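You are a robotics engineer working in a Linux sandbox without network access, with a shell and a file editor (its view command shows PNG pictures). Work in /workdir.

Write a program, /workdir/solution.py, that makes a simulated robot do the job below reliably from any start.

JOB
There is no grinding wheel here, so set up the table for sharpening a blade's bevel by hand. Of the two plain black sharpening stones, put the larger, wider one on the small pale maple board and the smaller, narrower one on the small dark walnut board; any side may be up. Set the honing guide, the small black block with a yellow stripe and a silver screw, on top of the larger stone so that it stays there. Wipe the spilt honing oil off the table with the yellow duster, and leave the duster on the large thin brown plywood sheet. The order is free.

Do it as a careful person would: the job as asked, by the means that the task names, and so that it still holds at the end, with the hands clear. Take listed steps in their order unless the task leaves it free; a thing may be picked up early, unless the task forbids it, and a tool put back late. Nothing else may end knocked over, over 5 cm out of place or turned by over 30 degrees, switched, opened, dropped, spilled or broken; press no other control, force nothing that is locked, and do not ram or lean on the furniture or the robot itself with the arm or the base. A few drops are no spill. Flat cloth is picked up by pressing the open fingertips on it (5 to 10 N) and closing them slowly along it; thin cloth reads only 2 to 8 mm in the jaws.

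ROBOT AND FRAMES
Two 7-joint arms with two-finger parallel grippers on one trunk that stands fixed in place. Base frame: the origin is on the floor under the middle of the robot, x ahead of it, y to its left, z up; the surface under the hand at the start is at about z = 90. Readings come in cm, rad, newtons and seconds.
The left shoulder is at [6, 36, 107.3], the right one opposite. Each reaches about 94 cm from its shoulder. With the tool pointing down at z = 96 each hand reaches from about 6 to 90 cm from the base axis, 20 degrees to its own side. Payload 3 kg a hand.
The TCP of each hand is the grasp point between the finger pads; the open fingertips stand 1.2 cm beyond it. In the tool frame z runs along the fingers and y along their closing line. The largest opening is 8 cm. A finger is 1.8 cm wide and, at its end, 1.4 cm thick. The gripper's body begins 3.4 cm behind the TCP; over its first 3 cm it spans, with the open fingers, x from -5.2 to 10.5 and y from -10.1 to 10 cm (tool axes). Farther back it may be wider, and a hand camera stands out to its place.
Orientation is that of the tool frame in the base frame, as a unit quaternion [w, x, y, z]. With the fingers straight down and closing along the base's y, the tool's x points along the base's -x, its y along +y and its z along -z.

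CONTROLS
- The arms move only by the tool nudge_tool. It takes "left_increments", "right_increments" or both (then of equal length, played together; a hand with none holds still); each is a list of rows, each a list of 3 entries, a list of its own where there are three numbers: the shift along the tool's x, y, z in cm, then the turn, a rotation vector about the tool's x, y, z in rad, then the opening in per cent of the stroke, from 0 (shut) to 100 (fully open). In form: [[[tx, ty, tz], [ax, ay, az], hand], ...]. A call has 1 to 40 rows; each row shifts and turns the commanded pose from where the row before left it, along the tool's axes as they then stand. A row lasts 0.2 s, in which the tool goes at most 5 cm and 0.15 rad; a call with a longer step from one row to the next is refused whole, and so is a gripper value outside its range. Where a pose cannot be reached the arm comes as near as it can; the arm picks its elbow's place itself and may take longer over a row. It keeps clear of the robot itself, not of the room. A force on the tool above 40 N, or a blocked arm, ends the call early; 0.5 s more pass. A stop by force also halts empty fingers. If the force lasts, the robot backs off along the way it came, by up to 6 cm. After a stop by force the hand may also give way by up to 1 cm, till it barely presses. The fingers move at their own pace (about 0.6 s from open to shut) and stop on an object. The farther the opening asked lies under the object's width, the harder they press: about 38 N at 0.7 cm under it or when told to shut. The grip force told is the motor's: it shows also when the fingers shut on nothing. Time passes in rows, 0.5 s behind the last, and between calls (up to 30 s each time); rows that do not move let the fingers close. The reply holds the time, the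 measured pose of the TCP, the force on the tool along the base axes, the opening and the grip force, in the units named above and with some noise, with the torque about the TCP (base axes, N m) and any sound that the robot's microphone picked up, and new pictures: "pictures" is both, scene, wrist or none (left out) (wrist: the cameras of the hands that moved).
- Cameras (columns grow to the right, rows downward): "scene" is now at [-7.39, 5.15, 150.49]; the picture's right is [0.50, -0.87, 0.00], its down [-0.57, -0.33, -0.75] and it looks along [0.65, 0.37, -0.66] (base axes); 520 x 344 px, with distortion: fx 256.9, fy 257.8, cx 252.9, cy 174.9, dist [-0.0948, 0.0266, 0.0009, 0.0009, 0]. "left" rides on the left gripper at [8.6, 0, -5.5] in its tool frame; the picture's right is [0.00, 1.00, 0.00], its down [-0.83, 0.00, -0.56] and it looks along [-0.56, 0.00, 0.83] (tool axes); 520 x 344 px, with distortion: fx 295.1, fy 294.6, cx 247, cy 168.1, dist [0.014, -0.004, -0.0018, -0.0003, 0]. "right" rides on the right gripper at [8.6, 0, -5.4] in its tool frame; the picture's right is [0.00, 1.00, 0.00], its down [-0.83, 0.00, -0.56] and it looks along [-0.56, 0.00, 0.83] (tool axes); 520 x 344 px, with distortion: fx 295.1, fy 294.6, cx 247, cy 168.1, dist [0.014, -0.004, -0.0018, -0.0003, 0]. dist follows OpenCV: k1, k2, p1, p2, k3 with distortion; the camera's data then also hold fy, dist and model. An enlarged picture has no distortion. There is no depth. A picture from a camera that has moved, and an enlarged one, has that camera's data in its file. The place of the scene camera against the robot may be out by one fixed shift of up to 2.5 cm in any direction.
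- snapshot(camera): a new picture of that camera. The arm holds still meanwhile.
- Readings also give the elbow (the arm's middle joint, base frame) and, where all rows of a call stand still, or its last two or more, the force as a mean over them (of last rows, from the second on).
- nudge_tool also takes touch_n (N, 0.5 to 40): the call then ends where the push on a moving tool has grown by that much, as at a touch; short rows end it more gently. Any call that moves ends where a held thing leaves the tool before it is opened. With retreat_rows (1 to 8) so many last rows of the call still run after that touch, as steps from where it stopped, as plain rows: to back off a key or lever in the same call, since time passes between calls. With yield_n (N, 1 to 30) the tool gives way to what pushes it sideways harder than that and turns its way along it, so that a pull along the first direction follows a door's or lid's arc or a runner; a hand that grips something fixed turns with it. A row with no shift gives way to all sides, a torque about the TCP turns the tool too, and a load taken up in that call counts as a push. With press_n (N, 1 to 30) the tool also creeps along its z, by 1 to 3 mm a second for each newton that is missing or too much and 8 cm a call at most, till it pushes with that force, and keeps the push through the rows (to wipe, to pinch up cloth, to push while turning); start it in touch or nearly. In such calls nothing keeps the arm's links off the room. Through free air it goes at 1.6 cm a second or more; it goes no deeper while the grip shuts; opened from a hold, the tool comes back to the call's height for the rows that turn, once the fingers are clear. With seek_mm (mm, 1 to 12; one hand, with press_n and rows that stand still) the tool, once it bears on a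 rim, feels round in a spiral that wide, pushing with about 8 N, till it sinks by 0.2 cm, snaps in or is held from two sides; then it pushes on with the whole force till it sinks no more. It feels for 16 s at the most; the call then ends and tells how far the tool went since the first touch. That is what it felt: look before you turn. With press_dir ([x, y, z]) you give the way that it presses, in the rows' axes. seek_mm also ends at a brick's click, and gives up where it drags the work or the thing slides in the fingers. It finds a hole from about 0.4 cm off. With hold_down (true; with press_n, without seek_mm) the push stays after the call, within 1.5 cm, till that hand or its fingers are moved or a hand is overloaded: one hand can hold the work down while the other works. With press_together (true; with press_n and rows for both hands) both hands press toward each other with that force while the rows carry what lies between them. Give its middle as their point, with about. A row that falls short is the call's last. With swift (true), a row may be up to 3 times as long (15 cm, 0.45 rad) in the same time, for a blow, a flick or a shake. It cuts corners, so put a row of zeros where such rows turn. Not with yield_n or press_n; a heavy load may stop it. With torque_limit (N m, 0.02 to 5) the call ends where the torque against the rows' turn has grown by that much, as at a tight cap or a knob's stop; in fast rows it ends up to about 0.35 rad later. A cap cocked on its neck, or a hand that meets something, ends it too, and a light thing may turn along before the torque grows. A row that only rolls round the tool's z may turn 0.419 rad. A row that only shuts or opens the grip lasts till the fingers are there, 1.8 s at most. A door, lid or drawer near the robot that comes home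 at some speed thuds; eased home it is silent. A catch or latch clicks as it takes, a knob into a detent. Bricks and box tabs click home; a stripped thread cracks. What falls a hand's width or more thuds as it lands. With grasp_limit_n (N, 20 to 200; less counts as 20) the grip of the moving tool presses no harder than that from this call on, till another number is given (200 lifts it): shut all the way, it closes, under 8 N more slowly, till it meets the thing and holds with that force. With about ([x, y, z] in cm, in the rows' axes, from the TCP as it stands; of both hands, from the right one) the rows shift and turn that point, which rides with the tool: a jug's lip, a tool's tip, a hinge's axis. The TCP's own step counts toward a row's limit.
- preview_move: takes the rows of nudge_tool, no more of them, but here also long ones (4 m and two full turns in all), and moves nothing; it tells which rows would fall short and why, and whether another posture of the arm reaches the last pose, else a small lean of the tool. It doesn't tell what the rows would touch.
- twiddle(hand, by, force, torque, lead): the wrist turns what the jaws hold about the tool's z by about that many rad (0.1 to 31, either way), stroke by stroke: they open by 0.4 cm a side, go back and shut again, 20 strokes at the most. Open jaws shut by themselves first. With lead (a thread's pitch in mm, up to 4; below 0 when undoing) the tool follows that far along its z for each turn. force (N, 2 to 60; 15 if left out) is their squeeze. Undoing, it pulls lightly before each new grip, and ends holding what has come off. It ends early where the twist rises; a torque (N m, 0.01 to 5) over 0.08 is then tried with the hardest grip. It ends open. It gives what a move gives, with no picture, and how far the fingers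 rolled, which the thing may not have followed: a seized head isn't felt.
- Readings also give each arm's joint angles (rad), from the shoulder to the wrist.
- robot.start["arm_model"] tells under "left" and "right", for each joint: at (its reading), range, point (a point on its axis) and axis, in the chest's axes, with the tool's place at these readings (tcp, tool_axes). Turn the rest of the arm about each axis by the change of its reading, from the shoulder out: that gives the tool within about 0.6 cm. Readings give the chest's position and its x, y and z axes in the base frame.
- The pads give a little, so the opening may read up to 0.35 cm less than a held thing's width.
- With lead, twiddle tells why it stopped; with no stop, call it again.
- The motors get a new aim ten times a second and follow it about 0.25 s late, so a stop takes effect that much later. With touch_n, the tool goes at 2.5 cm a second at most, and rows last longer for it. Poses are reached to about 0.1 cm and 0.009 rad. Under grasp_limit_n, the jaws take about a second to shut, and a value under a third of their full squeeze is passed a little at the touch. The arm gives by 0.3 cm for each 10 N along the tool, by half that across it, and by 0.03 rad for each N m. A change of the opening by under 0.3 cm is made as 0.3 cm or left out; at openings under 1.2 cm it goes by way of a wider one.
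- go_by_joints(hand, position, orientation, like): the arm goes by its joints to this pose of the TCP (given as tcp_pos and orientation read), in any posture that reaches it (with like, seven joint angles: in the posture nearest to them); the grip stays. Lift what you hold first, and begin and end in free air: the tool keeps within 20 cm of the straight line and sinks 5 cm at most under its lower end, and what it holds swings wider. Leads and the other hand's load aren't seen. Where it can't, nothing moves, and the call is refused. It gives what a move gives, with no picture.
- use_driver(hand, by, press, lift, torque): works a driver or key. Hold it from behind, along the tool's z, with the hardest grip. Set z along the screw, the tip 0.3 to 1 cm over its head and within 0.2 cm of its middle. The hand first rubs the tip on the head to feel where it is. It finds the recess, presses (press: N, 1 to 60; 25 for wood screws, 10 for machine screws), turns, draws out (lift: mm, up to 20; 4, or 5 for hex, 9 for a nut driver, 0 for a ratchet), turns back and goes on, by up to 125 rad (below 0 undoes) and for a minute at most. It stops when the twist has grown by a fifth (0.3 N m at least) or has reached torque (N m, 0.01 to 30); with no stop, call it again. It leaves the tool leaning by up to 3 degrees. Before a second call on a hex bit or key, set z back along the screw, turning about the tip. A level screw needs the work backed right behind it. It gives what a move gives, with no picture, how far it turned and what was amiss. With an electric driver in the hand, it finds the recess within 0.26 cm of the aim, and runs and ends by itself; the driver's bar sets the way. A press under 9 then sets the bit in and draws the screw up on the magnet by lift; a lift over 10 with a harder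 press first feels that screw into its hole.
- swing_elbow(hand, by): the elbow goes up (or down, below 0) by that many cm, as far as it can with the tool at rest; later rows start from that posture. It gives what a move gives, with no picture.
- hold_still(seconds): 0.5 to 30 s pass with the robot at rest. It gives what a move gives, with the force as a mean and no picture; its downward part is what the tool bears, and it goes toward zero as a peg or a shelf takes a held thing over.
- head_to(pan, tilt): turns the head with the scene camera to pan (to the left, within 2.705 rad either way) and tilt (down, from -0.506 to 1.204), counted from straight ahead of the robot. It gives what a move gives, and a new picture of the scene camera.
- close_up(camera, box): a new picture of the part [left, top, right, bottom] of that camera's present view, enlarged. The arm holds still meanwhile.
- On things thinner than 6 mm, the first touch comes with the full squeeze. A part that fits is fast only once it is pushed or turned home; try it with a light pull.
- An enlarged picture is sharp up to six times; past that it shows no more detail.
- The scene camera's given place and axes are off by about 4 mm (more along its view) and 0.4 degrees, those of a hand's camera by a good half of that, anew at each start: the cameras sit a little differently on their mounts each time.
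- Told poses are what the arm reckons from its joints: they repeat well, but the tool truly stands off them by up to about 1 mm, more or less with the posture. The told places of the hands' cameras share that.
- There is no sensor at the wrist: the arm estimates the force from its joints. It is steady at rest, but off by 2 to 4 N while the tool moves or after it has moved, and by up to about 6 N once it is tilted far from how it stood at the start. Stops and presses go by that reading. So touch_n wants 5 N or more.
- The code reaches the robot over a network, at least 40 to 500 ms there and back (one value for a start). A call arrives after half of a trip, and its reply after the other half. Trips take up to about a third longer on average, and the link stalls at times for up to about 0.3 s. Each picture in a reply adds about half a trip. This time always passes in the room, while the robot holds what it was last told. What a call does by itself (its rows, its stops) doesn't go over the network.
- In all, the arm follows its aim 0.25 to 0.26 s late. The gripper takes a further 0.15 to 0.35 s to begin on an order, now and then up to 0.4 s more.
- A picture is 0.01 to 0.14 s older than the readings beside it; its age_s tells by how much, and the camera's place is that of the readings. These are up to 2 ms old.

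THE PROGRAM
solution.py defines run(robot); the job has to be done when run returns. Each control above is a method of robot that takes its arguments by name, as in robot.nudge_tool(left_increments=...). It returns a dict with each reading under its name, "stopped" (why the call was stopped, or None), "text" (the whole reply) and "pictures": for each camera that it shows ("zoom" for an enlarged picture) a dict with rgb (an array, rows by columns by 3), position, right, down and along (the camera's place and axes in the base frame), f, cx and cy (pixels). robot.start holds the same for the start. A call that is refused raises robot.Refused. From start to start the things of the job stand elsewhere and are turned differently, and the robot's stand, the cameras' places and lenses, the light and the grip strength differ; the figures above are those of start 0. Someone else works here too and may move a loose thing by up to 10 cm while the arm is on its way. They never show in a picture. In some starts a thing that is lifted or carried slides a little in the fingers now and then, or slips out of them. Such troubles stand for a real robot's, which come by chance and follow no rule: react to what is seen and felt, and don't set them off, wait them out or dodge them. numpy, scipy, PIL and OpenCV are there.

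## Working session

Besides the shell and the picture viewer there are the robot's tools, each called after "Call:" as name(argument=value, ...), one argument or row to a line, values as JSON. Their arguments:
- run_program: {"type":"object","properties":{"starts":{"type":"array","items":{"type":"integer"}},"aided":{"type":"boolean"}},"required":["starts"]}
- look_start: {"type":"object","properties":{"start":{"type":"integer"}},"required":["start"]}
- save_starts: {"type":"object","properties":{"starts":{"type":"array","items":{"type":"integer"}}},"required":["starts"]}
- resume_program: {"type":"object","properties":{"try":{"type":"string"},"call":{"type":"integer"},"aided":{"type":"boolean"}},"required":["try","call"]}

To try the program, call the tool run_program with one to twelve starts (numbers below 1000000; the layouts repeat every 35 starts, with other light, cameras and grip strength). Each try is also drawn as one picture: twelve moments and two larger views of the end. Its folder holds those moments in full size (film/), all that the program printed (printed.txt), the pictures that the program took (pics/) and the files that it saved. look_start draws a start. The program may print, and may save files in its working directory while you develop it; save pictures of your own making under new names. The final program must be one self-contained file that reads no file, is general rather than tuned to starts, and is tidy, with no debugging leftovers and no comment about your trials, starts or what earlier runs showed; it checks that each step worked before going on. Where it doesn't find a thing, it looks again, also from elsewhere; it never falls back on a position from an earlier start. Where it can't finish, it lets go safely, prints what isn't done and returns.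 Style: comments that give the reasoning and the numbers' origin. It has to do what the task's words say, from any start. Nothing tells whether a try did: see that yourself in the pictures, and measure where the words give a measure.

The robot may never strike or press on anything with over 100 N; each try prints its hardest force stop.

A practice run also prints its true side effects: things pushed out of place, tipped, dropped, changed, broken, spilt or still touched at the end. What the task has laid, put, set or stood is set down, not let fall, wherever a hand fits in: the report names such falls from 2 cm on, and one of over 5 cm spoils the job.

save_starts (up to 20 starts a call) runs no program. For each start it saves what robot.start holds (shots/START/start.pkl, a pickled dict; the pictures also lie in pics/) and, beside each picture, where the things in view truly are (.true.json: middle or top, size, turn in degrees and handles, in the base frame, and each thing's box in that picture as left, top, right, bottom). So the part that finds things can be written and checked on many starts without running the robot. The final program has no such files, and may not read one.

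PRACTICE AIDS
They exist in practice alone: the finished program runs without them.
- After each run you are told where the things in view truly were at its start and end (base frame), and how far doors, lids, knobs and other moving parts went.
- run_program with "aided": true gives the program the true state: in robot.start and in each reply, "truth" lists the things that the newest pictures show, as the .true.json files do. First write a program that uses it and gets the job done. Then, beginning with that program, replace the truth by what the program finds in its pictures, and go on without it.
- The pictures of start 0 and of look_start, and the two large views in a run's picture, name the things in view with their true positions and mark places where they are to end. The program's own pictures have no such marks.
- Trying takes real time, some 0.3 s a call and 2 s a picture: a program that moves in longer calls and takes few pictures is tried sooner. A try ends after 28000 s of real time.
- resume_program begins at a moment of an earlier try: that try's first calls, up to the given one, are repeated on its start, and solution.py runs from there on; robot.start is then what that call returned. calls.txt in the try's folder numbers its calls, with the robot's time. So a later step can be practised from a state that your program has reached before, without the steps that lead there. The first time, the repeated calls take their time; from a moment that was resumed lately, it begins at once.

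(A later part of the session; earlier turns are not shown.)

View /workdir/view/a.png

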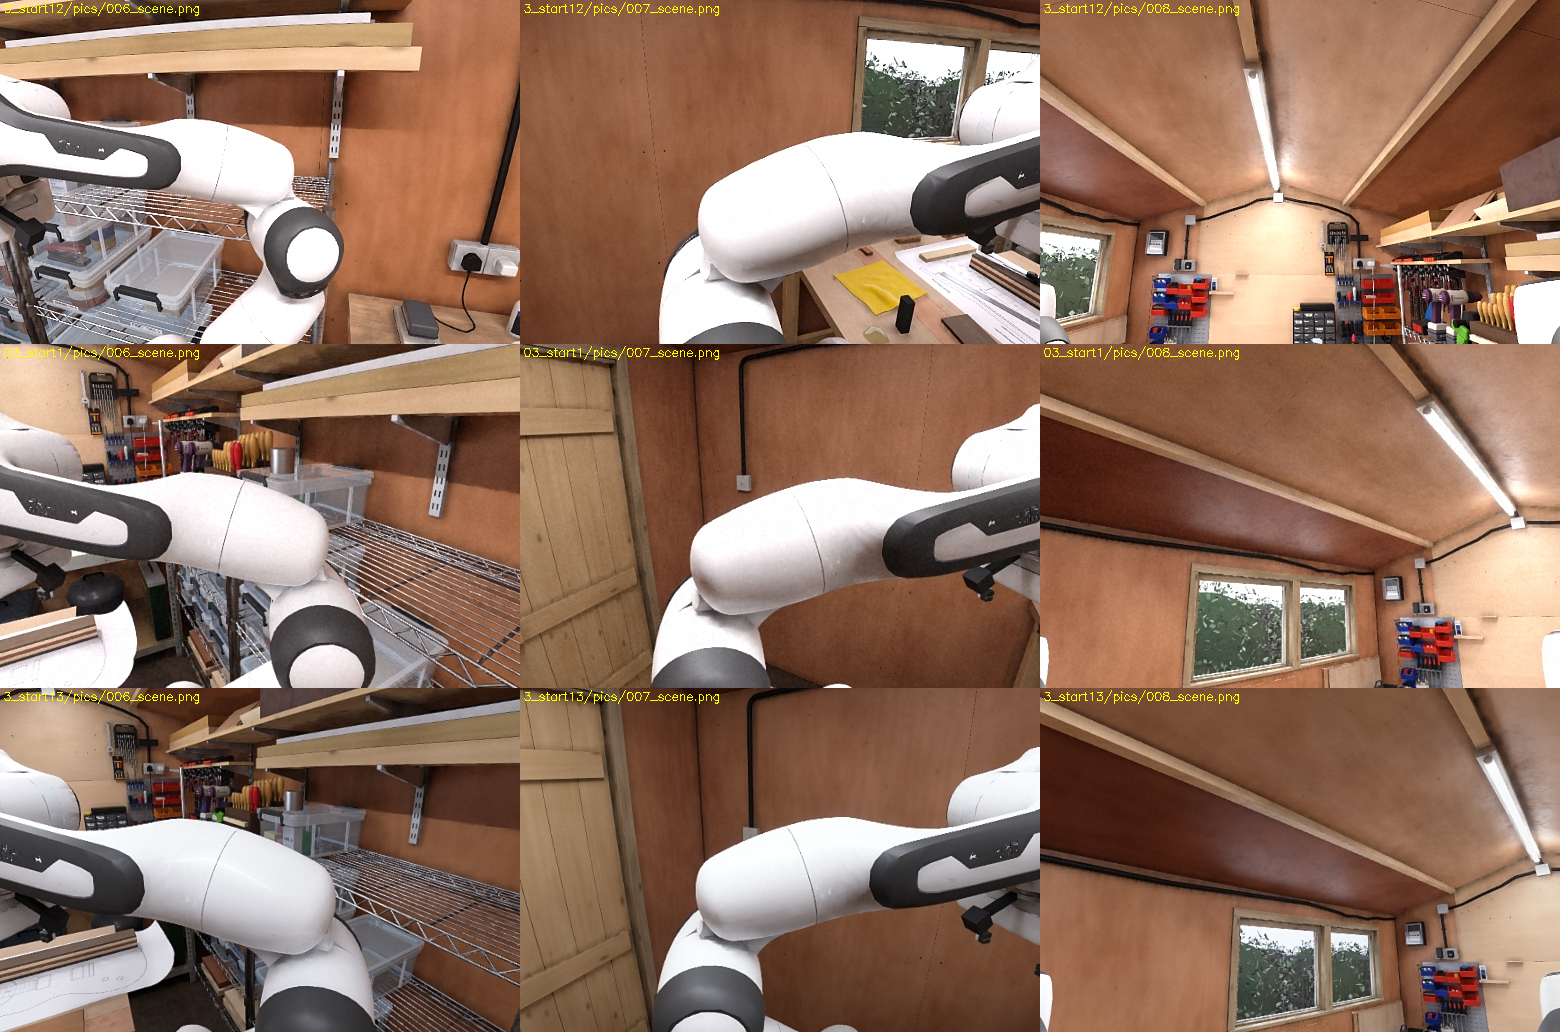

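```bash
cd /workdir
cat > dev/p1_geom.py <<'E'
"""Set the bench up for honing: stones onto their boards, the guide onto the larger
stone, the oil wiped up and the duster left on the plywood.

The program works in a loop: see how things stand, do the next thing that is not yet
done, and look at the result. Whatever slips, falls or is moved by someone else thus
simply becomes the next thing to do. Lengths are in cm, angles in rad, forces in N.
"""
from dataclasses import dataclass, replace
from itertools import product

import cv2
import numpy as np
from scipy import ndimage
from scipy.spatial.transform import Rotation

TABLE = 90.0                      # height of the bench top
UP = np.array([0.0, 0.0, 1.0])
HANDS = ("left", "right")

# Measures of the things. The guide's is its black body; the screw stands out of that.
LARGE, SMALL, GUIDE = "larger stone", "smaller stone", "honing guide"
BLOCK_SIZE = {LARGE: (4.6, 2.6, 10.8), SMALL: (3.4, 2.6, 10.5), GUIDE: (7.0, 2.6, 3.3)}
SCREW = 1.2
MAPLE, WALNUT, PLYWOOD = "maple board", "walnut board", "plywood sheet"
BOARD_SIZE = {MAPLE: (15.0, 10.0, 1.8), WALNUT: (14.0, 9.0, 1.2), PLYWOOD: (28.0, 23.0, 0.6)}
BELONGS_ON = {LARGE: MAPLE, SMALL: WALNUT, GUIDE: LARGE}
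CLOTH_RADIUS = 15.5               # middle to corner of the 22 cm square duster


class Trouble(Exception):
    """A step did not go as planned; the scene has to be looked at afresh."""


# ------------------------------------------------------------------ geometry

def wrap(angle, period=2 * np.pi):
    return (angle + period / 2) % period - period / 2


def heading(yaw):
    """Level unit vector(s) at that yaw."""
    return np.stack([np.cos(yaw), np.sin(yaw), np.zeros_like(yaw)], -1)


def turned(angle, axis=UP):
    """Rotation matrices for an angle, or an array of angles, about one axis."""
    angle = np.asarray(angle, float)[..., None, None]
    cross = np.cross(np.eye(3), axis)
    return np.eye(3) + np.sin(angle) * cross + (1 - np.cos(angle)) * (cross @ cross)


def tool_axes(pose):
    """Axes (as columns) of a tool pose, or of an array of them.

    A pose is [x, y, z, yaw, tilt]. The closing line always stays level. At tilt 0 the
    fingers point down and the camera looks toward `yaw`; a positive tilt swings the
    fingers toward `yaw`, a negative one away, which brings the camera to the upper side.
    """
    pose = np.asarray(pose, float)
    return turned(pose[..., 3]) @ turned(-pose[..., 4], [0, 1, 0]) @ np.diag([-1.0, 1.0, -1.0])


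def shifted(pose, by):
    pose = np.array(pose, float)
    pose[..., :3] += by
    return pose


def backed_off(pose, distance):
    """The pose drawn back along the fingers."""
    return shifted(pose, -distance * tool_axes(pose)[..., 2])


def between(poses, step, turn):
    """The way through the poses, less the first, cut into steps of at most these sizes."""
    way = []
    for a, b in zip(poses, poses[1:]):
        parts = max(np.linalg.norm(b[:3] - a[:3]) / step, np.linalg.norm(b[3:] - a[3:]) / turn)
        way += list(np.linspace(a, b, max(1, int(np.ceil(parts))) + 1)[1:])
    return np.array(way)


CORNERS = np.array(list(product((-0.5, 0.5), repeat=3)))


@dataclass(frozen=True, eq=False)
class Box:
    """A block or board at rest: size is (along yaw, across, up), foot its underside's height."""
    name: str
    size: tuple
    xy: np.ndarray
    yaw: float
    foot: float

    @property
    def top(self):
        return self.foot + self.size[2]

    @property
    def centre(self):
        return np.append(self.xy, self.foot + self.size[2] / 2)

    @property
    def axes(self):
        return turned(self.yaw)

    @property
    def bulk(self):
        """The box with room for the guide's screw, on whichever side that may be."""
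        if self.name != GUIDE:
            return self
        size = np.array(self.size)
        axis = self.size.index(BLOCK_SIZE[GUIDE][2])
        size[axis] += SCREW if axis == 2 else 2 * SCREW
        return replace(self, size=tuple(size))

    def corners(self):
        return self.centre + (CORNERS * self.size) @ self.axes.T

    def inset(self, xy):
        """How far the points lie inside the outline, seen from above (negative: outside)."""
        local = (np.asarray(xy)[..., :2] - self.xy) @ self.axes[:2, :2]
        over = np.abs(local) - np.array(self.size[:2]) / 2
        return -(np.linalg.norm(np.maximum(over, 0), axis=-1) + np.minimum(over.max(-1), 0))

    def surface(self, pitch):
        """Points on the top and the sides."""
        ticks = [np.linspace(-0.5, 0.5, int(np.ceil(s / pitch)) + 1) for s in self.size]
        grid = np.array(list(product(*ticks)))
        shell = grid[(np.abs(grid[:, :2]).max(1) == 0.5) | (grid[:, 2] == 0.5)]
        return self.centre + (shell * self.size) @ self.axes.T


def support_height(xy, boxes):
    """Height of whatever is uppermost at these places."""
    height = np.full(np.shape(xy)[:-1], TABLE)
    for box in boxes:
        height = np.where(box.inset(xy) > 0, np.maximum(height, box.top), height)
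    return height

E
cat > dev/p2_arm.py <<'E'

# ------------------------------------------------------------------ reach and clearance

class Arm:
    """The kinematics of one arm, for choosing postures before anything moves."""

    # The arm is at full stretch with joint 4 at 0.47; 0.85 leaves 1.3 cm of reach in hand.
    STRAIGHTEST = 0.85
    # Shelving may stand close beside a shoulder, where the hand cameras never look, so an
    # elbow that is drawn back may swing out only about as far as the shoulder's housing.
    ELBOW_OUT = 8.0

    def __init__(self, start, hand):
        model = start["arm_model"][hand]
        chest, axes = np.array(start["chest position"]), np.array(start["chest axes"])
        self.hand, self.side = hand, 1 if hand == "left" else -1
        self.at, self.limits = np.array(model["at"]), np.array(model["range"])
        self.points = chest + np.array(model["point"]) @ axes
        self.axes = np.array(model["axis"]) @ axes
        self.axes /= np.linalg.norm(self.axes, axis=1, keepdims=True)
        self.tcp = chest + np.array(model["tcp"]) @ axes
        self.tool = (np.array(model["tool_axes"]) @ axes).T
        self.shoulder = self.points[0]

    def bearing(self, place):
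        offset = np.asarray(place)[..., :2] - self.shoulder[:2]
        return np.arctan2(offset[..., 1], offset[..., 0])

    def distance(self, place):
        return np.linalg.norm(np.asarray(place)[..., :2] - self.shoulder[:2], axis=-1)

    def wound(self, poses):
        """The poses with the yaw counted the way round that the last joint can turn."""
        poses = np.array(poses, float)
        middle = self.bearing(poses) + self.side * self.limits[6].mean()
        poses[..., 3] = middle + wrap(poses[..., 3] - middle)
        return poses

    def raised(self, pose, height):
        """The pose brought up to that height; far out it comes inward too, to stay in reach."""
        rise = max(0.0, height - pose[2])
        inward = 0.45 * rise * np.clip((self.distance(pose) - 55) / 20, 0, 1)
        return shifted(pose, rise * UP - inward * heading(self.bearing(pose)))

    def forward(self, joints):
        """TCP, tool axes, and a point and the axis of each joint, for rows of joint angles."""
        turn = np.tile(np.eye(3), (len(joints), 1, 1))
        shift = np.zeros((len(joints), 3))
        points, axes = [], []
        for i, (point, axis) in enumerate(zip(self.points, self.axes)):
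            points.append(turn @ point + shift)
            axes.append(turn @ axis)
            turn = turn @ turned(joints[:, i] - self.at[i], axis)
            shift = points[-1] - turn @ point
        return turn @ self.tcp + shift, turn @ self.tool, np.stack(points, 1), np.stack(axes, 1)

    def solve(self, poses):
        """Elbow-up joint angles for the poses, and how strained each is (inf: out of reach)."""
        poses = np.atleast_2d(poses)
        want, bearing = tool_axes(poses), self.bearing(poses)
        joints = np.tile([0.0, 0.3, 0.0, 1.7, 0.0, 1.2, 0.0], (len(poses), 1))
        joints[:, 0], joints[:, 6] = -self.side * bearing, self.side * (poses[:, 3] - bearing)
        low, high = self.limits[:, 0] + 0.12, self.limits[:, 1] - 0.12
        low[3] = self.STRAIGHTEST
        free, lever = [0, 1, 3, 4, 5, 6], 30.0    # joint 3 stays 0; 30 cm weigh as much as 1 rad
        for _ in range(25):
            tcp, tool, points, axes = self.forward(joints)
            miss = np.hstack([(poses[:, :3] - tcp) / lever,
                              0.5 * np.cross(tool, want, axis=1).sum(2)])
            jacobian = np.concatenate([np.cross(axes, tcp[:, None] - points) / lever, axes], 2)[:, free]
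            normal = jacobian @ jacobian.transpose(0, 2, 1) + 2e-3 * np.eye(6)
            step = np.linalg.solve(normal, jacobian @ miss[..., None])[..., 0]
            joints[:, free] += np.clip(step, -0.5, 0.5)
            joints = np.clip(joints, low, high)
        elbow = points[:, 3] - self.shoulder
        out = np.where(elbow[:, 0] < 5, self.side * elbow[:, 1], 0)
        room = np.minimum(joints - self.limits[:, 0], self.limits[:, 1] - joints).min(1)
        strain = (4 * np.maximum(0, 1.2 - joints[:, 3]) + 6 * np.maximum(0, 0.45 - room)
                  + 0.2 * np.maximum(0, out - 3) + 0.3 * np.abs(joints[:, 4]))
        good = (np.linalg.norm(miss, axis=1) < 0.004) & (out < self.ELBOW_OUT)
        return joints, np.where(good, strain, np.inf)


def gripper_parts(opening):
    """The gripper as boxes in the tool frame (low and high corner), from its data sheet."""
    half = opening / 2
    parts = [((-5.2, -10.1, -14.0), (5.2, 10.1, -3.4)),      # body
             ((0.0, -4.0, -12.0), (11.0, 4.0, -3.4))]        # camera and its bracket
    for side in (-1, 1):
        tip, shank = sorted((side * half, side * (half + 1.5))), sorted((side * half, side * (half + 2.8)))
        parts += [((-0.9, tip[0], -1.0), (0.9, tip[1], 1.2)),
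                  ((-1.1, shank[0], -3.4), (1.1, shank[1], -0.8))]
    return np.array(parts)


def box_gap(points, middle, size):
    """Distance of the points from an axis-parallel box (negative: inside)."""
    over = np.abs(points - middle) - np.asarray(size) / 2
    return np.linalg.norm(np.maximum(over, 0), axis=-1) + np.minimum(over.max(-1), 0)


def rod_gap(points, a, b):
    """Distance of the points from each of the stretches a[i] to b[i]."""
    run, rel = (b - a)[:, None], points[None] - a[:, None]
    share = np.clip((rel * run).sum(-1) / (run * run).sum(-1), 0, 1)
    return np.linalg.norm(rel - share[..., None] * run, axis=-1)


class Obstacles:
    """Things that the arm has to keep clear of, as points on their surfaces."""

    def __init__(self, boxes):
        clouds = [box.bulk.surface(0.9 if box.name in BLOCK_SIZE else 1.8) for box in boxes]
        self.points = np.vstack(clouds + [[[0.0, 0.0, 0.0]]])

    def clearance(self, arm, poses, opening, load=None):
        """The least gap of fingers, hand, wrist, forearm and a held block, for each pose."""
        poses = np.atleast_2d(poses)
        axes = tool_axes(poses)
        local = (self.points[None] - poses[:, None, :3]) @ axes
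        gaps = [box_gap(local, (low + high) / 2, high - low) for low, high in gripper_parts(opening)]
        if load is not None:
            gaps.append(box_gap((local - load.centre) @ load.axes, 0, load.block.bulk.size))
        _, _, joint, axis = arm.forward(arm.solve(poses)[0])
        wrist, flange = joint[:, 5], poses[:, :3] - 14 * axes[..., 2]
        for a, b, radius in ((joint[:, 3], wrist, 7.0),
                             (wrist - 7 * axis[:, 5], wrist + 7 * axis[:, 5], 6.0),
                             (flange, flange - 10 * axes[..., 2], 5.5)):
            gaps.append(rod_gap(self.points, a, b) - radius)
        return np.min([gap.min(1) for gap in gaps], axis=0)


def lowest_point(tilt, body_only=False):
    """How far the tilted gripper reaches below the TCP."""
    parts = gripper_parts(0.0)[:2 if body_only else None]
    corners = np.vstack([(low + high) / 2 + CORNERS * (high - low) for low, high in parts])
    return -(corners @ tool_axes([0, 0, 0, 0, tilt]).T)[:, 2].min()

E
cat > dev/p4_plan.py <<'E'

# ------------------------------------------------------------------ planning

FINGER_ROOM = 2.6     # the jaws open by this much more than a block is wide
APPROACH = 8.0        # straight run along the fingers into and out of a grip
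HOVER = 2.0           # a carried block passes this far over what is under it
TRAVEL = 119.0        # free travel: a stone with the guide on it ends at 107, and the tool may sag by 5
TILTS = np.radians([0, -12, 12, -22, 22, -31, 31, -39, 39])


@dataclass(frozen=True, eq=False)
class Grip:
    """A block in the fingers: its centre and axes in the tool frame."""
    block: Box
    width: float
    centre: np.ndarray
    axes: np.ndarray

    @classmethod
    def at(cls, pose, block, width):
        axes = tool_axes(pose)
        return cls(block, width, (block.centre - pose[:3]) @ axes, axes.T @ block.axes)

    @property
    def opening(self):
        return min(8.0, self.width + FINGER_ROOM)

    def level(self):
        """The tilt at which the block is level, and then its yaw less the tool's."""
        up = self.axes[:, 2]
        tilt = np.arctan2(-up[0], -up[2])
        along = tool_axes([0, 0, 0, 0, tilt]) @ self.axes[:, 0]
        return tilt, np.arctan2(along[1], along[0])

    def poses(self, centres, yaws):
        """Tool poses, at those yaws, that hold the block level with its centre at those places."""
        poses = np.column_stack([centres, yaws, np.full(len(yaws), self.level()[0])])
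        return shifted(poses, -tool_axes(poses) @ self.centre)

    def seen_at(self, pose):
        """The block as it would stand if let go at that pose."""
        centre = pose[:3] + tool_axes(pose) @ self.centre
        return replace(self.block, xy=centre[:2], yaw=pose[3] + self.level()[1],
                       foot=centre[2] - self.block.size[2] / 2)


@dataclass(frozen=True, eq=False)
class Spot:
    """Where a block may be set down; with a yaw, only lengthwise along that."""
    xy: np.ndarray
    height: float
    cost: float = 0.0
    yaw: float = None


def gap_cost(gap):
    """Under 0.5 cm is within what the cameras can be wrong by; from 2 cm on all is well."""
    return np.where(gap < 0.5, np.inf, 1.2 * np.maximum(0, 2.0 - gap))


def grasps(arm, block, obstacles):
    """All (cost, pose, grip) with which this arm can take the block from above."""
    found = []
    for quarter, tilt in product(range(4), TILTS):
        run, width = block.size[quarter % 2], block.bulk.size[1 - quarter % 2]
        if width > 5.8:
            continue
        yaw = block.yaw + quarter * np.pi / 2
        # As deep as leaves 0.9 cm between the block's upper edge and the gripper's body and
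        # 0.4 cm under the gripper, since a deep grip outlasts a little sliding.
        depth = (2.5 - run / 2 * abs(np.sin(tilt))) / np.cos(tilt) - (block.bulk.top - block.top)
        height = max(block.top - min(depth, 2.4), block.foot + lowest_point(tilt) + 0.4)
        if not 0.8 <= block.top - height <= depth + 0.3:
            continue
        pose = arm.wound([*block.xy, height, yaw, tilt])
        found.append((pose, Grip.at(pose, block, block.size[1 - quarter % 2])))
    options = []
    for pose, grip in found:
        near = backed_off(pose, APPROACH)
        way = np.vstack([pose, between([pose, near, arm.raised(near, TRAVEL)], 2.5, 1)])
        strain = arm.solve(np.vstack([way, shifted(pose, 3 * UP)]))[1].max()
        if np.isfinite(strain):
            gap = obstacles.clearance(arm, way, grip.opening).min()
            # With the camera below the fingers it sees less of what lies under the load.
            cost = strain + gap_cost(gap) + abs(pose[4]) * (2.5 if pose[4] > 0 else 1.2)
            if np.isfinite(cost):
                options.append((float(cost), pose, grip))
    return sorted(options, key=lambda option: option[0])


def best_placing(arm, grip, spots, obstacles, from_yaw):
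    """(cost, tool pose) for setting the gripped block down on one of the spots, or None."""
    twist = grip.level()[1]
    rows = [(*spot.xy, spot.height + grip.block.size[2] / 2, yaw, spot.cost) for spot in spots
            for yaw in (from_yaw + np.arange(18) * np.pi / 9 if spot.yaw is None
                        else spot.yaw - twist + np.arange(2) * np.pi)]
    if not rows:
        return None
    rows = np.array(rows)
    poses = arm.wound(grip.poses(rows[:, :3], rows[:, 3]))
    cost = rows[:, 4] + arm.solve(shifted(poses, (HOVER + 1) * UP))[1] + 0.25 * np.abs(poses[:, 3] - from_yaw)
    best = (np.inf, None)
    for i in np.argsort(cost)[:60]:
        if cost[i] >= best[0]:
            break
        near = backed_off(poses[i], APPROACH)
        leaving = np.vstack([poses[i], between([poses[i], near, arm.raised(near, TRAVEL)], 2.5, 1)])
        if np.isfinite(arm.solve(leaving)[1]).all():
            gap = min(obstacles.clearance(arm, leaving, grip.opening).min(),
                      obstacles.clearance(arm, shifted(poses[i], HOVER * UP), grip.width, grip)[0] + 0.3)
            total = cost[i] + float(gap_cost(gap))
            if total < best[0]:
                best = (total, poses[i])
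    return best if best[1] is not None else None


def best_move(arms, block, spots, boxes):
    """(cost, arm, grasp pose, grip, placing pose) for bringing the block to a spot, or None."""
    obstacles = Obstacles([box for box in boxes if box.name != block.name])
    options = sorted(((*option, arm) for arm in arms for option in grasps(arm, block, obstacles)),
                     key=lambda option: option[0])
    best = None
    for cost, pose, grip, arm in options:
        if best and cost >= best[0]:
            break
        placing = best_placing(arm, grip, spots, obstacles, pose[3])
        if placing and (not best or cost + placing[0] < best[0]):
            best = (cost + placing[0], arm, pose, grip, placing[1])
    return best


def carrying_way(arm, grip, start, end, boxes, on_bench):
    """Poses from start to end that keep the block as low as it can pass, so that a slip is a
    short fall: straight or round a corner if there is room, else over the top of everything."""
    obstacles = Obstacles(boxes)
    hang = start[2] - grip.seen_at(start).foot
    boards = max([box.top for box in boxes if box.name in BOARD_SIZE], default=TABLE)
    tallest = max(box.bulk.top for box in boxes)
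    run = end[:3] - start[:3]
    aside = np.cross(UP, run) / max(np.linalg.norm(run[:2]), 1e-6)
    for height in sorted({boards, TABLE + 4.5, (TABLE + tallest) / 2, tallest, tallest + 3}):
        level = max(height + HOVER + hang, start[2], end[2])
        first, last = (shifted(pose, (level - pose[2]) * UP) for pose in (start, end))
        if level - end[2] > 4:
            last = arm.raised(end, level) if np.isinf(arm.solve(last)[1][0]) else last
        if level - start[2] > 4:
            first = arm.raised(start, level) if np.isinf(arm.solve(first)[1][0]) else first
        for detour, share in [(0, 0.5)] + list(product((5, -5, 10, -10), (0.5, 0.25, 0.75))):
            corner = shifted(first + share * (last - first), detour * aside)
            if detour and not on_bench(corner[:2]):
                continue
            way = [start, first, corner, last, end]
            steps = np.vstack([start, between(way, 1.5, 0.15)])
            if np.isinf(arm.solve(steps)[1]).any():
                continue
            gaps = obstacles.clearance(arm, steps, grip.width, grip)
            # Near either end a neighbour may stand closer than would do on the way.
            need = np.minimum(1.7, np.minimum(*(gaps[k] - 0.15 + 0.25 * np.linalg.norm(
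                steps[:, :2] - steps[k, :2], axis=1) for k in (0, -1))))
            if (gaps >= need).all():
                return way[1:]
    return None

E
cat > dev/t_plan.py <<'E'
import sys,json,pickle,time
exec(''.join(open(f'dev/{f}.py').read() for f in('p1_geom','p2_arm','p4_plan')))
def truth_boxes(things):
    out={}
    for t in things:
        n=t['name']
        if 'size' not in t: continue
        name={'honing guide':GUIDE,'figured maple sample':MAPLE,'walnut cover plate':WALNUT,'thin plywood offcut':PLYWOOD}.get(n)
        if n=='sharpening stone': name=LARGE if 4.6 in t['size'] else SMALL
        if not name: continue
        if name in BOARD_SIZE: out[name]=Box(name,BOARD_SIZE[name],np.array(t['centre'][:2]),np.radians(t['yaw']+90),t['foot_top_z'][0])
        else: out[name]=Box(name,BLOCK_SIZE[name],np.array(t['centre'][:2]),np.radians(t['yaw']),t['foot_top_z'][0])
    return out
def load(s):
    st=pickle.load(open(f'shots/{s}/start.pkl','rb'))
    th=sum((json.load(open(f'shots/{s}/pics/000_{c}.true.json'))['things'] for c in('scene','left','right')),[])
    return st,th
if __name__=='__main__':
  for s in map(int,sys.argv[1:]):
    st,th=load(s); B=truth_boxes(th); arms=[Arm(st,h) for h in HANDS]
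    for n in (SMALL,LARGE,GUIDE):
        t0=time.time(); sup=B[BELONGS_ON[n]]
        spots=[Spot(sup.xy,sup.top,0,sup.yaw)] if n==GUIDE else [Spot(sup.xy+sup.axes[:2,:2]@d,sup.top,0.6*np.linalg.norm(d)) for d in np.array([(0,0),(2.5,0),(-2.5,0),(0,1),(0,-1)])]
        m=best_move(arms,B[n],spots,list(B.values()))
        if not m: print(s,n,'NONE'); continue
        c,arm,p,g,q=m
        w=carrying_way(arm,g,shifted(p,HOVER*UP),shifted(q,HOVER*UP),[b for b in B.values() if b.name!=n],lambda xy:True)
        print(s,n[:5],'%.1f'%c,arm.hand,'w',g.width,'z%.1f tilt%.0f'%(p[2],np.degrees(p[4])),'yaw %.0f>%.0f'%(np.degrees(p[3]),np.degrees(q[3])),'off%.1f'%np.linalg.norm(q[:2]-sup.xy),'q4 %.2f'%arm.solve(q)[0][0,3],'lift',None if w is None else '%.1f'%(w[0][2]-p[2]),'%.1fs'%(time.time()-t0))
        B[n]=g.seen_at(q)
E
python3 dev/t_plan.py $(seq 0 19)
```

```text
0 small 0.3 left w 3.4 z98.2 tilt-12 yaw 38>38 off0.0 q4 1.84 lift 3.8 1.2s
0 large 0.7 left w 4.6 z98.6 tilt-22 yaw 2>2 off0.0 q4 1.66 lift 3.8 1.3s
0 honin 1.2 left w 2.6 z92.0 tilt0 yaw -158>-88 off0.0 q4 1.98 lift 17.6 2.9s
1 small 1.2 left w 3.4 z98.4 tilt-31 yaw -145>-185 off0.0 q4 1.18 lift 3.8 1.2s
1 large 0.3 right w 4.6 z98.5 tilt-12 yaw 206>206 off0.0 q4 1.56 lift 3.8 1.8s
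1 honin 1.6 right w 2.6 z92.0 tilt0 yaw 31>116 off0.0 q4 1.21 lift 17.6 2.4s
2 small 0.8 left w 3.4 z98.3 tilt-22 yaw -205>-185 off0.0 q4 1.35 lift 6.5 2.9s
2 large 0.0 right w 4.6 z98.4 tilt0 yaw 154>154 off0.0 q4 1.29 lift 3.8 2.1s
2 honin 1.3 right w 2.6 z92.0 tilt0 yaw -57>64 off0.0 q4 1.21 lift 17.6 1.9s
3 small 2.0 left w 2.6 z98.6 tilt31 yaw -115>-35 off0.0 q4 1.26 lift 3.8 1.9s
3 large 0.0 left w 2.6 z98.4 tilt0 yaw 14>14 off0.0 q4 1.35 lift 3.8 1.8s
3 honin 0.9 left w 2.6 z92.0 tilt0 yaw -71>14 off0.0 q4 1.28 lift 17.6 2.5s
4 small 0.5 left w 2.6 z98.3 tilt-12 yaw 9>9 off0.0 q4 2.12 lift 3.8 1.3s
4 large 0.8 left w 2.6 z99.3 tilt-31 yaw 59>59 off0.0 q4 2.24 lift 3.8 0.9s
4 honing guide NONE
5 small 1.7 left w 3.4 z98.3 tilt-39 yaw -114>-194 off0.0 q4 1.14 lift 6.5 3.6s
5 large 0.0 left w 4.6 z98.4 tilt0 yaw -141>-141 off0.0 q4 1.64 lift 3.8 1.2s
5 honin 0.8 left w 2.6 z92.0 tilt0 yaw -93>-51 off0.0 q4 1.58 lift 17.6 2.6s
6 small 1.3 left w 3.4 z98.3 tilt-39 yaw -157>-197 off0.0 q4 1.28 lift 3.8 1.2s
6 large 0.3 right w 2.6 z98.7 tilt-12 yaw 184>184 off0.0 q4 1.54 lift 3.8 1.8s
6 honin 0.9 right w 2.6 z92.0 tilt0 yaw 218>184 off0.0 q4 1.21 lift 17.6 2.1s
7 small 0.5 left w 3.4 z98.3 tilt-22 yaw 17>17 off0.0 q4 1.75 lift 3.8 1.3s
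7 large 0.4 left w 2.6 z98.7 tilt-12 yaw -25>-25 off0.0 q4 1.82 lift 3.8 1.2s
7 honin 1.2 left w 2.6 z92.0 tilt0 yaw 6>-25 off0.0 q4 1.95 lift 17.6 2.5s
8 small 1.3 left w 3.4 z98.3 tilt-39 yaw 18>-22 off0.0 q4 1.58 lift 6.5 1.9s
8 large 0.3 left w 4.6 z98.5 tilt-12 yaw 36>36 off0.0 q4 2.15 lift 3.8 1.3s
8 honin 1.7 left w 2.6 z92.0 tilt0 yaw -129>-54 off0.0 q4 2.23 lift 17.6 2.6s
9 small 1.0 left w 3.4 z98.3 tilt-22 yaw -140>-200 off0.0 q4 1.21 lift 3.8 2.3s
9 large 0.0 right w 4.6 z98.4 tilt0 yaw 6>6 off0.0 q4 1.29 lift 3.8 1.9s
9 honin 0.9 right w 2.6 z92.0 tilt0 yaw 72>96 off0.0 q4 1.21 lift 17.6 2.1s
10 small 2.0 left w 2.6 z98.5 tilt22 yaw -133>-33 off0.0 q4 1.12 lift 3.8 1.6s
10 large 0.3 right w 2.6 z98.4 tilt0 yaw -6>-6 off0.0 q4 1.18 lift 3.8 1.9s
10 honing guide NONE
11 small 1.2 left w 3.4 z98.4 tilt-31 yaw -167>-187 off0.0 q4 1.20 lift 3.8 2.1s
11 large 0.0 right w 4.6 z98.4 tilt0 yaw 56>56 off0.0 q4 1.53 lift 3.8 1.6s
11 honin 0.6 left w 2.6 z92.0 tilt0 yaw -22>-34 off0.0 q4 1.40 lift 17.6 2.6s
12 small 0.3 left w 3.4 z98.2 tilt-12 yaw -8>-8 off0.0 q4 2.17 lift 3.8 1.2s
12 large 0.7 left w 2.6 z99.0 tilt-22 yaw -31>-11 off0.0 q4 2.62 lift 3.8 1.5s
12 honing guide NONE
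13 small 0.3 right w 2.6 z98.3 tilt-12 yaw 193>193 off0.0 q4 1.29 lift 3.8 2.2s
13 large 0.0 right w 2.6 z98.4 tilt0 yaw 137>137 off0.0 q4 1.75 lift 3.8 1.6s
13 honin 0.9 right w 2.6 z92.0 tilt0 yaw -13>-43 off0.0 q4 1.69 lift 17.6 2.5s
14 small 1.5 left w 2.6 z98.7 tilt-39 yaw -107>-187 off0.0 q4 1.20 lift 3.8 1.9s
14 large 0.7 right w 4.6 z98.6 tilt-22 yaw 182>182 off0.0 q4 1.32 lift 3.8 2.3s
14 honing guide NONE
15 small 0.9 left w 3.4 z98.3 tilt-22 yaw -179>-199 off0.0 q4 1.18 lift 3.8 2.0s
15 large 0.0 right w 2.6 z98.4 tilt0 yaw 196>196 off0.0 q4 1.29 lift 3.8 1.8s
15 honin 0.9 right w 2.6 z92.0 tilt0 yaw -12>16 off0.0 q4 1.21 lift 17.6 1.7s
16 small 1.0 right w 3.4 z98.3 tilt-22 yaw 143>203 off0.0 q4 1.21 lift 3.8 1.5s
16 large 0.0 right w 4.6 z98.4 tilt0 yaw -33>-33 off0.0 q4 1.66 lift 3.8 1.5s
16 honin 0.7 right w 2.6 z92.0 tilt0 yaw 30>57 off0.0 q4 1.60 lift 17.6 2.5s
17 small 0.4 left w 2.6 z98.3 tilt-12 yaw -159>-159 off0.0 q4 1.24 lift 3.8 2.0s
17 large 0.0 right w 2.6 z98.4 tilt0 yaw 155>155 off0.0 q4 1.48 lift 3.8 1.5s
17 honin 0.7 right w 2.6 z92.0 tilt0 yaw 122>155 off0.0 q4 1.41 lift 17.6 2.6s
18 small 1.8 left w 2.6 z98.7 tilt-39 yaw -21>-21 off0.0 q4 2.01 lift 3.8 1.7s
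18 large 0.8 left w 2.6 z99.3 tilt-31 yaw -45>-45 off0.0 q4 1.92 lift 3.8 1.4s
18 honing guide NONE
19 small 1.2 right w 2.6 z98.6 tilt-31 yaw 122>182 off0.0 q4 1.27 lift 3.8 2.6s
19 large 1.1 right w 4.6 z98.7 tilt-31 yaw -8>-68 off0.0 q4 1.48 lift 3.8 1.5s
19 honin 0.9 right w 2.6 z92.0 tilt0 yaw 105>22 off0.0 q4 1.60 lift 17.6 2.1s
```

```bash
cd /workdir; python3 - <<'E'
s=open('dev/p4_plan.py').read()
old=s[s.index("def grasps("):s.index("def best_placing(")]
new='''def way_out(arm, pose):
    """Poses from a grip back along the fingers and up to the travelling height."""
    near = backed_off(pose, APPROACH)
    return np.vstack([pose, between([pose, near, arm.raised(near, TRAVEL)], 2.5, 1)])


def tilt_cost(tilt):
    """Upright grips are the deepest; with the camera on the lower side it also sees less."""
    return np.abs(tilt) * np.where(tilt > 0, 2.8, 1.6)


def grasps(arm, block, obstacles):
    """All (cost, pose, grip) with which this arm can take the block from above."""
    options = []
    for quarter, tilt in product(range(4), TILTS):
        run, width = block.size[quarter % 2], block.size[1 - quarter % 2]
        if block.bulk.size[1 - quarter % 2] > 5.8:
            continue
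        # As deep as leaves 0.8 cm between the block and the gripper's body (3.4 behind the
        # TCP) and 0.4 cm under the gripper, since a deep grip outlasts a little sliding.
        # A tilted hand gains depth by gripping a little to its own side of the middle.
        yaw, aside = block.yaw + quarter * np.pi / 2, min(0.8, 0.5 * run * abs(np.sin(tilt)))
        edges = [(run / 2, block.top), (run / 2 - 0.7, block.bulk.top)]
        least = max(z - (2.6 - (out - aside) * abs(np.sin(tilt))) / np.cos(tilt) for out, z in edges)
        height = max(least, block.top - 2.4, block.foot + lowest_point(tilt) + 0.4)
        if block.top - height < 0.75:
            continue
        pose = arm.wound(shifted([*block.xy, height, yaw, tilt], -np.sign(tilt) * aside * heading(yaw)))
        grip, way = Grip.at(pose, block, width), way_out(arm, pose)
        cost = arm.solve(np.vstack([way, shifted(pose, 3 * UP)]))[1].max() + tilt_cost(tilt)
        if np.isfinite(cost):
            cost += gap_cost(obstacles.clearance(arm, way, grip.opening).min())
        if np.isfinite(cost):
            options.append((float(cost), pose, grip))
    return sorted(options, key=lambda option: option[0])


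'''
s=s.replace(old,new)
s=s.replace('''        near = backed_off(poses[i], APPROACH)
        leaving = np.vstack([poses[i], between([poses[i], near, arm.raised(near, TRAVEL)], 2.5, 1)])
''','''        leaving = way_out(arm, poses[i])
''')
s+='''
def best_cloth_pose(arm, places, obstacles, opening, from_yaw=None, strokes=((0, 0, 0),), fits=None):
    """(cost, pose) for working with the fingertips down on one of the places, or None.

    Each place is (x, y, height of the surface, cost). The pose has to do for all the strokes
    (offsets from it) as well; `fits` may rule poses out.
    """
    rows = np.array([(x, y, z + lowest_point(tilt), yaw, tilt, cost + 1.5 * tilt_cost(tilt))
                     for tilt in TILTS[TILTS < 0.25] for yaw in np.arange(18) * np.pi / 9
                     for x, y, z, cost in places])
    if fits is not None:
        rows = rows[fits(rows[:, :5])]
    if not len(rows):
        return None
    poses = arm.wound(rows[:, :5])
    cost = rows[:, 5] + (0 if from_yaw is None else 0.25 * np.abs(poses[:, 3] - from_yaw))
    cost = cost + arm.solve(poses)[1]
    best = (np.inf, None)
    for i in np.argsort(cost)[:80]:
        if cost[i] >= best[0]:
            break
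        way = np.vstack([between([poses[i], arm.raised(poses[i], TRAVEL + 6)], 3, 1)]
                        + [shifted(poses[i], stroke) for stroke in strokes])
        if np.isfinite(arm.solve(way)[1]).all():
            total = cost[i] + float(gap_cost(obstacles.clearance(arm, way, opening).min()))
            if total < best[0]:
                best = (total, poses[i])
    return best if best[1] is not None else None

'''
open('dev/p4_plan.py','w').write(s)
s=open('dev/p2_arm.py').read()
s=s.replace('''def lowest_point(tilt, body_only=False):
    """How far the tilted gripper reaches below the TCP."""
    parts = gripper_parts(0.0)[:2 if body_only else None]
    corners = np.vstack([(low + high) / 2 + CORNERS * (high - low) for low, high in parts])
''','''@cache
def lowest_point(tilt):
    """How far the tilted gripper reaches below the TCP."""
    corners = np.vstack([(low + high) / 2 + CORNERS * (high - low) for low, high in gripper_parts(0.0)])
''')
open('dev/p2_arm.py','w').write(s)
s=open('dev/p1_geom.py').read()
s=s.replace("from itertools import product\n","from functools import cache\nfrom itertools import product\n")
s+='''
class Patch:
    """A flat thing of no fixed shape (cloth, oil), as the centres of the cells that it covers."""

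    def __init__(self, points, cell):
        self.points, self.cell = np.reshape(points, (-1, 2)), cell
        self.area = len(self.points) * cell ** 2
        self.xy = self.points.mean(0) if self.area else None

    def covers(self, xy):
        return KDTree(self.points).query(np.asarray(xy)[..., :2])[0] < self.cell

    def distance(self, box):
        return float(-box.inset(self.points).max())

'''
s=s.replace("from scipy.spatial.transform","from scipy.spatial import KDTree\nfrom scipy.spatial.transform")
open('dev/p1_geom.py','w').write(s)
E
cat > dev/p5_motion.py <<'E'

# ------------------------------------------------------------------ moving

class Hand:
    """One hand of the robot: its moves, its jaws, its camera and its last readings."""

    def __init__(self, robot, name):
        self.robot, self.name, self.arm = robot, name, Arm(robot.start, name)
        self.reading = robot.start
        self.opening = 8.0            # what the jaws were last told
        self.load = None              # a Grip, DUSTER or None
        self.yaw = 0.0
        self.start_bearing = self.arm.bearing(self.pose)

    def call(self, control, **arguments):
        reply = getattr(self.robot, control)(**arguments)
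        if self.name + "_tcp_pos" in reply:
            self.reading = reply
            self.yaw = self.pose[3]
        return reply

    @property
    def axes(self):
        w, x, y, z = self.reading[self.name + "_orientation"]
        return Rotation.from_quat([x, y, z, w]).as_matrix()

    @property
    def pose(self):
        axes = self.axes
        yaw = self.yaw + wrap(np.arctan2(-axes[0, 1], axes[1, 1]) - self.yaw)
        tilt = np.arctan2(axes[:, 2] @ heading(yaw), -axes[2, 2])
        return np.array([*self.reading[self.name + "_tcp_pos"], yaw, tilt])

    @property
    def width(self):
        return self.reading[self.name + "_gripper_width"]

    def nudge(self, rows, **options):
        """Plays rows of (shift, turn, opening in cm); tells whether they ended at a touch."""
        rows = [[np.round(shift, 4).tolist(), np.round(turn, 5).tolist(), float(np.clip(cm * 12.5, 0, 100))]
                for shift, turn, cm in rows]
        why = self.call("nudge_tool", **{self.name + "_increments": rows}, **options)["stopped"]
        touched = bool(why) and "touch_n" in options and "as was asked" in why
        if why and not touched:
            raise Trouble(f"the {self.name} hand {why}")
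        return touched

    def move(self, *poses, step=4.0, turn=0.14, **options):
        """Goes straight from pose to pose; tells whether it ended early at a touch."""
        way = between([self.pose, *map(np.asarray, poses)], step, turn)
        for calls_left in range(int(np.ceil(len(way) / 36)), 0, -1):
            part, way = np.split(way, [int(np.ceil(len(way) / calls_left))])
            place, axes, rows = self.pose[:3], self.axes, []
            for pose, next_axes in zip(part, tool_axes(part)):
                rows.append(((pose[:3] - place) @ axes, Rotation.from_matrix(axes.T @ next_axes).as_rotvec(),
                             self.opening))
                place, axes = pose[:3], next_axes
            if self.nudge(self.within_limits(rows), **options):
                return True
            self.yaw = part[-1, 3]
            if "press_n" not in options and np.linalg.norm(self.pose[:3] - place) > 1.5:
                raise Trouble(f"the {self.name} hand fell short of where it was to go")
        return False

    @staticmethod
    def within_limits(rows):
        """Splits any row that is over 5 cm or 0.15 rad, as a first row that also levels may be."""
        out = []
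        for shift, turn, opening in rows:
            parts = int(max(np.linalg.norm(shift) / 4.9, np.linalg.norm(turn) / 0.148)) + 1
            out += [(shift / parts, turn / parts, opening)] * parts
        return out

    def jaws(self, opening, rows=1, **options):
        """Opens or shuts, evenly over so many rows, and waits for the fingers."""
        steps = np.linspace(min(self.opening, 8.0) if self.load is None else self.width, opening, rows + 1)[1:]
        self.opening = opening
        self.nudge([(np.zeros(3), np.zeros(3), cm) for cm in [*steps, opening, opening]], **options)

    def rise(self):
        """Up to the travelling height, first along the fingers if they are down among things."""
        pose = self.pose
        if pose[2] < TRAVEL - 1:
            near = backed_off(pose, min(APPROACH, max(0.0, TRAVEL - 8 - pose[2])))
            self.move(near, self.arm.raised(near, TRAVEL), step=3.0)

    def travel(self, pose):
        """The empty hand goes, high up, to the pose, arriving in the posture that was planned for."""
        self.rise()
        x, y, z, w = Rotation.from_matrix(tool_axes(pose)).as_quat().tolist()
        try:
            reply = self.call("go_by_joints", hand=self.name, position=pose[:3].tolist(), orientation=[w, x, y, z],
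                              like=self.arm.solve(pose)[0][0].tolist())
        except self.robot.Refused:
            self.move(pose)
            return
        if reply["stopped"]:
            raise Trouble(f"the {self.name} hand {reply['stopped']}")
        self.yaw = pose[3]

    def look(self):
        return View(self.call("snapshot", camera=self.name)["pictures"][self.name], self)

    def perch(self, bearing=None, yaw=None, tilt=0.0, distance=50.0):
        """A pose high over the bench; 50 cm out, the elbow stands right over the shoulder."""
        bearing = self.start_bearing if bearing is None else bearing
        xy = (self.arm.shoulder + distance * heading(bearing))[:2]
        return self.arm.wound([*xy, 131.0, bearing if yaw is None else yaw, tilt])

    def make_room(self, places):
        """Swings out just far enough for the other arm to work at these places."""
        side = self.arm.side
        needed = max(side * self.start_bearing, (side * self.arm.bearing(np.array(places))).max() + 0.85)
        if side * self.arm.bearing(self.pose) < needed - 0.05 or self.pose[2] < 128 \
                or self.arm.distance(self.pose) > 55:
            self.travel(self.perch(side * needed))

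E
cat > dev/p6_job.py <<'E'

# ------------------------------------------------------------------ the job

class Job:
    def __init__(self, robot):
        self.robot = robot
        self.hands = {name: Hand(robot, name) for name in HANDS}
        self.arms = [hand.arm for hand in self.hands.values()]
        self.things = {}              # blocks and boards by name
        self.cloth = None
        self.oil = None               # what is left of the oil
        self.spill = None             # the oil as first seen
        self.bench = None             # outline of a part of the bench top that is surely there
        self.surveyed = False         # has nothing been handled since the last survey?

    def others(self, name):
        return [box for box in self.things.values() if box.name != name]

    def take_turn(self, arm, places):
        """The hand of that arm, once the other one is out of its way."""
        self.surveyed = False
        for hand in self.hands.values():
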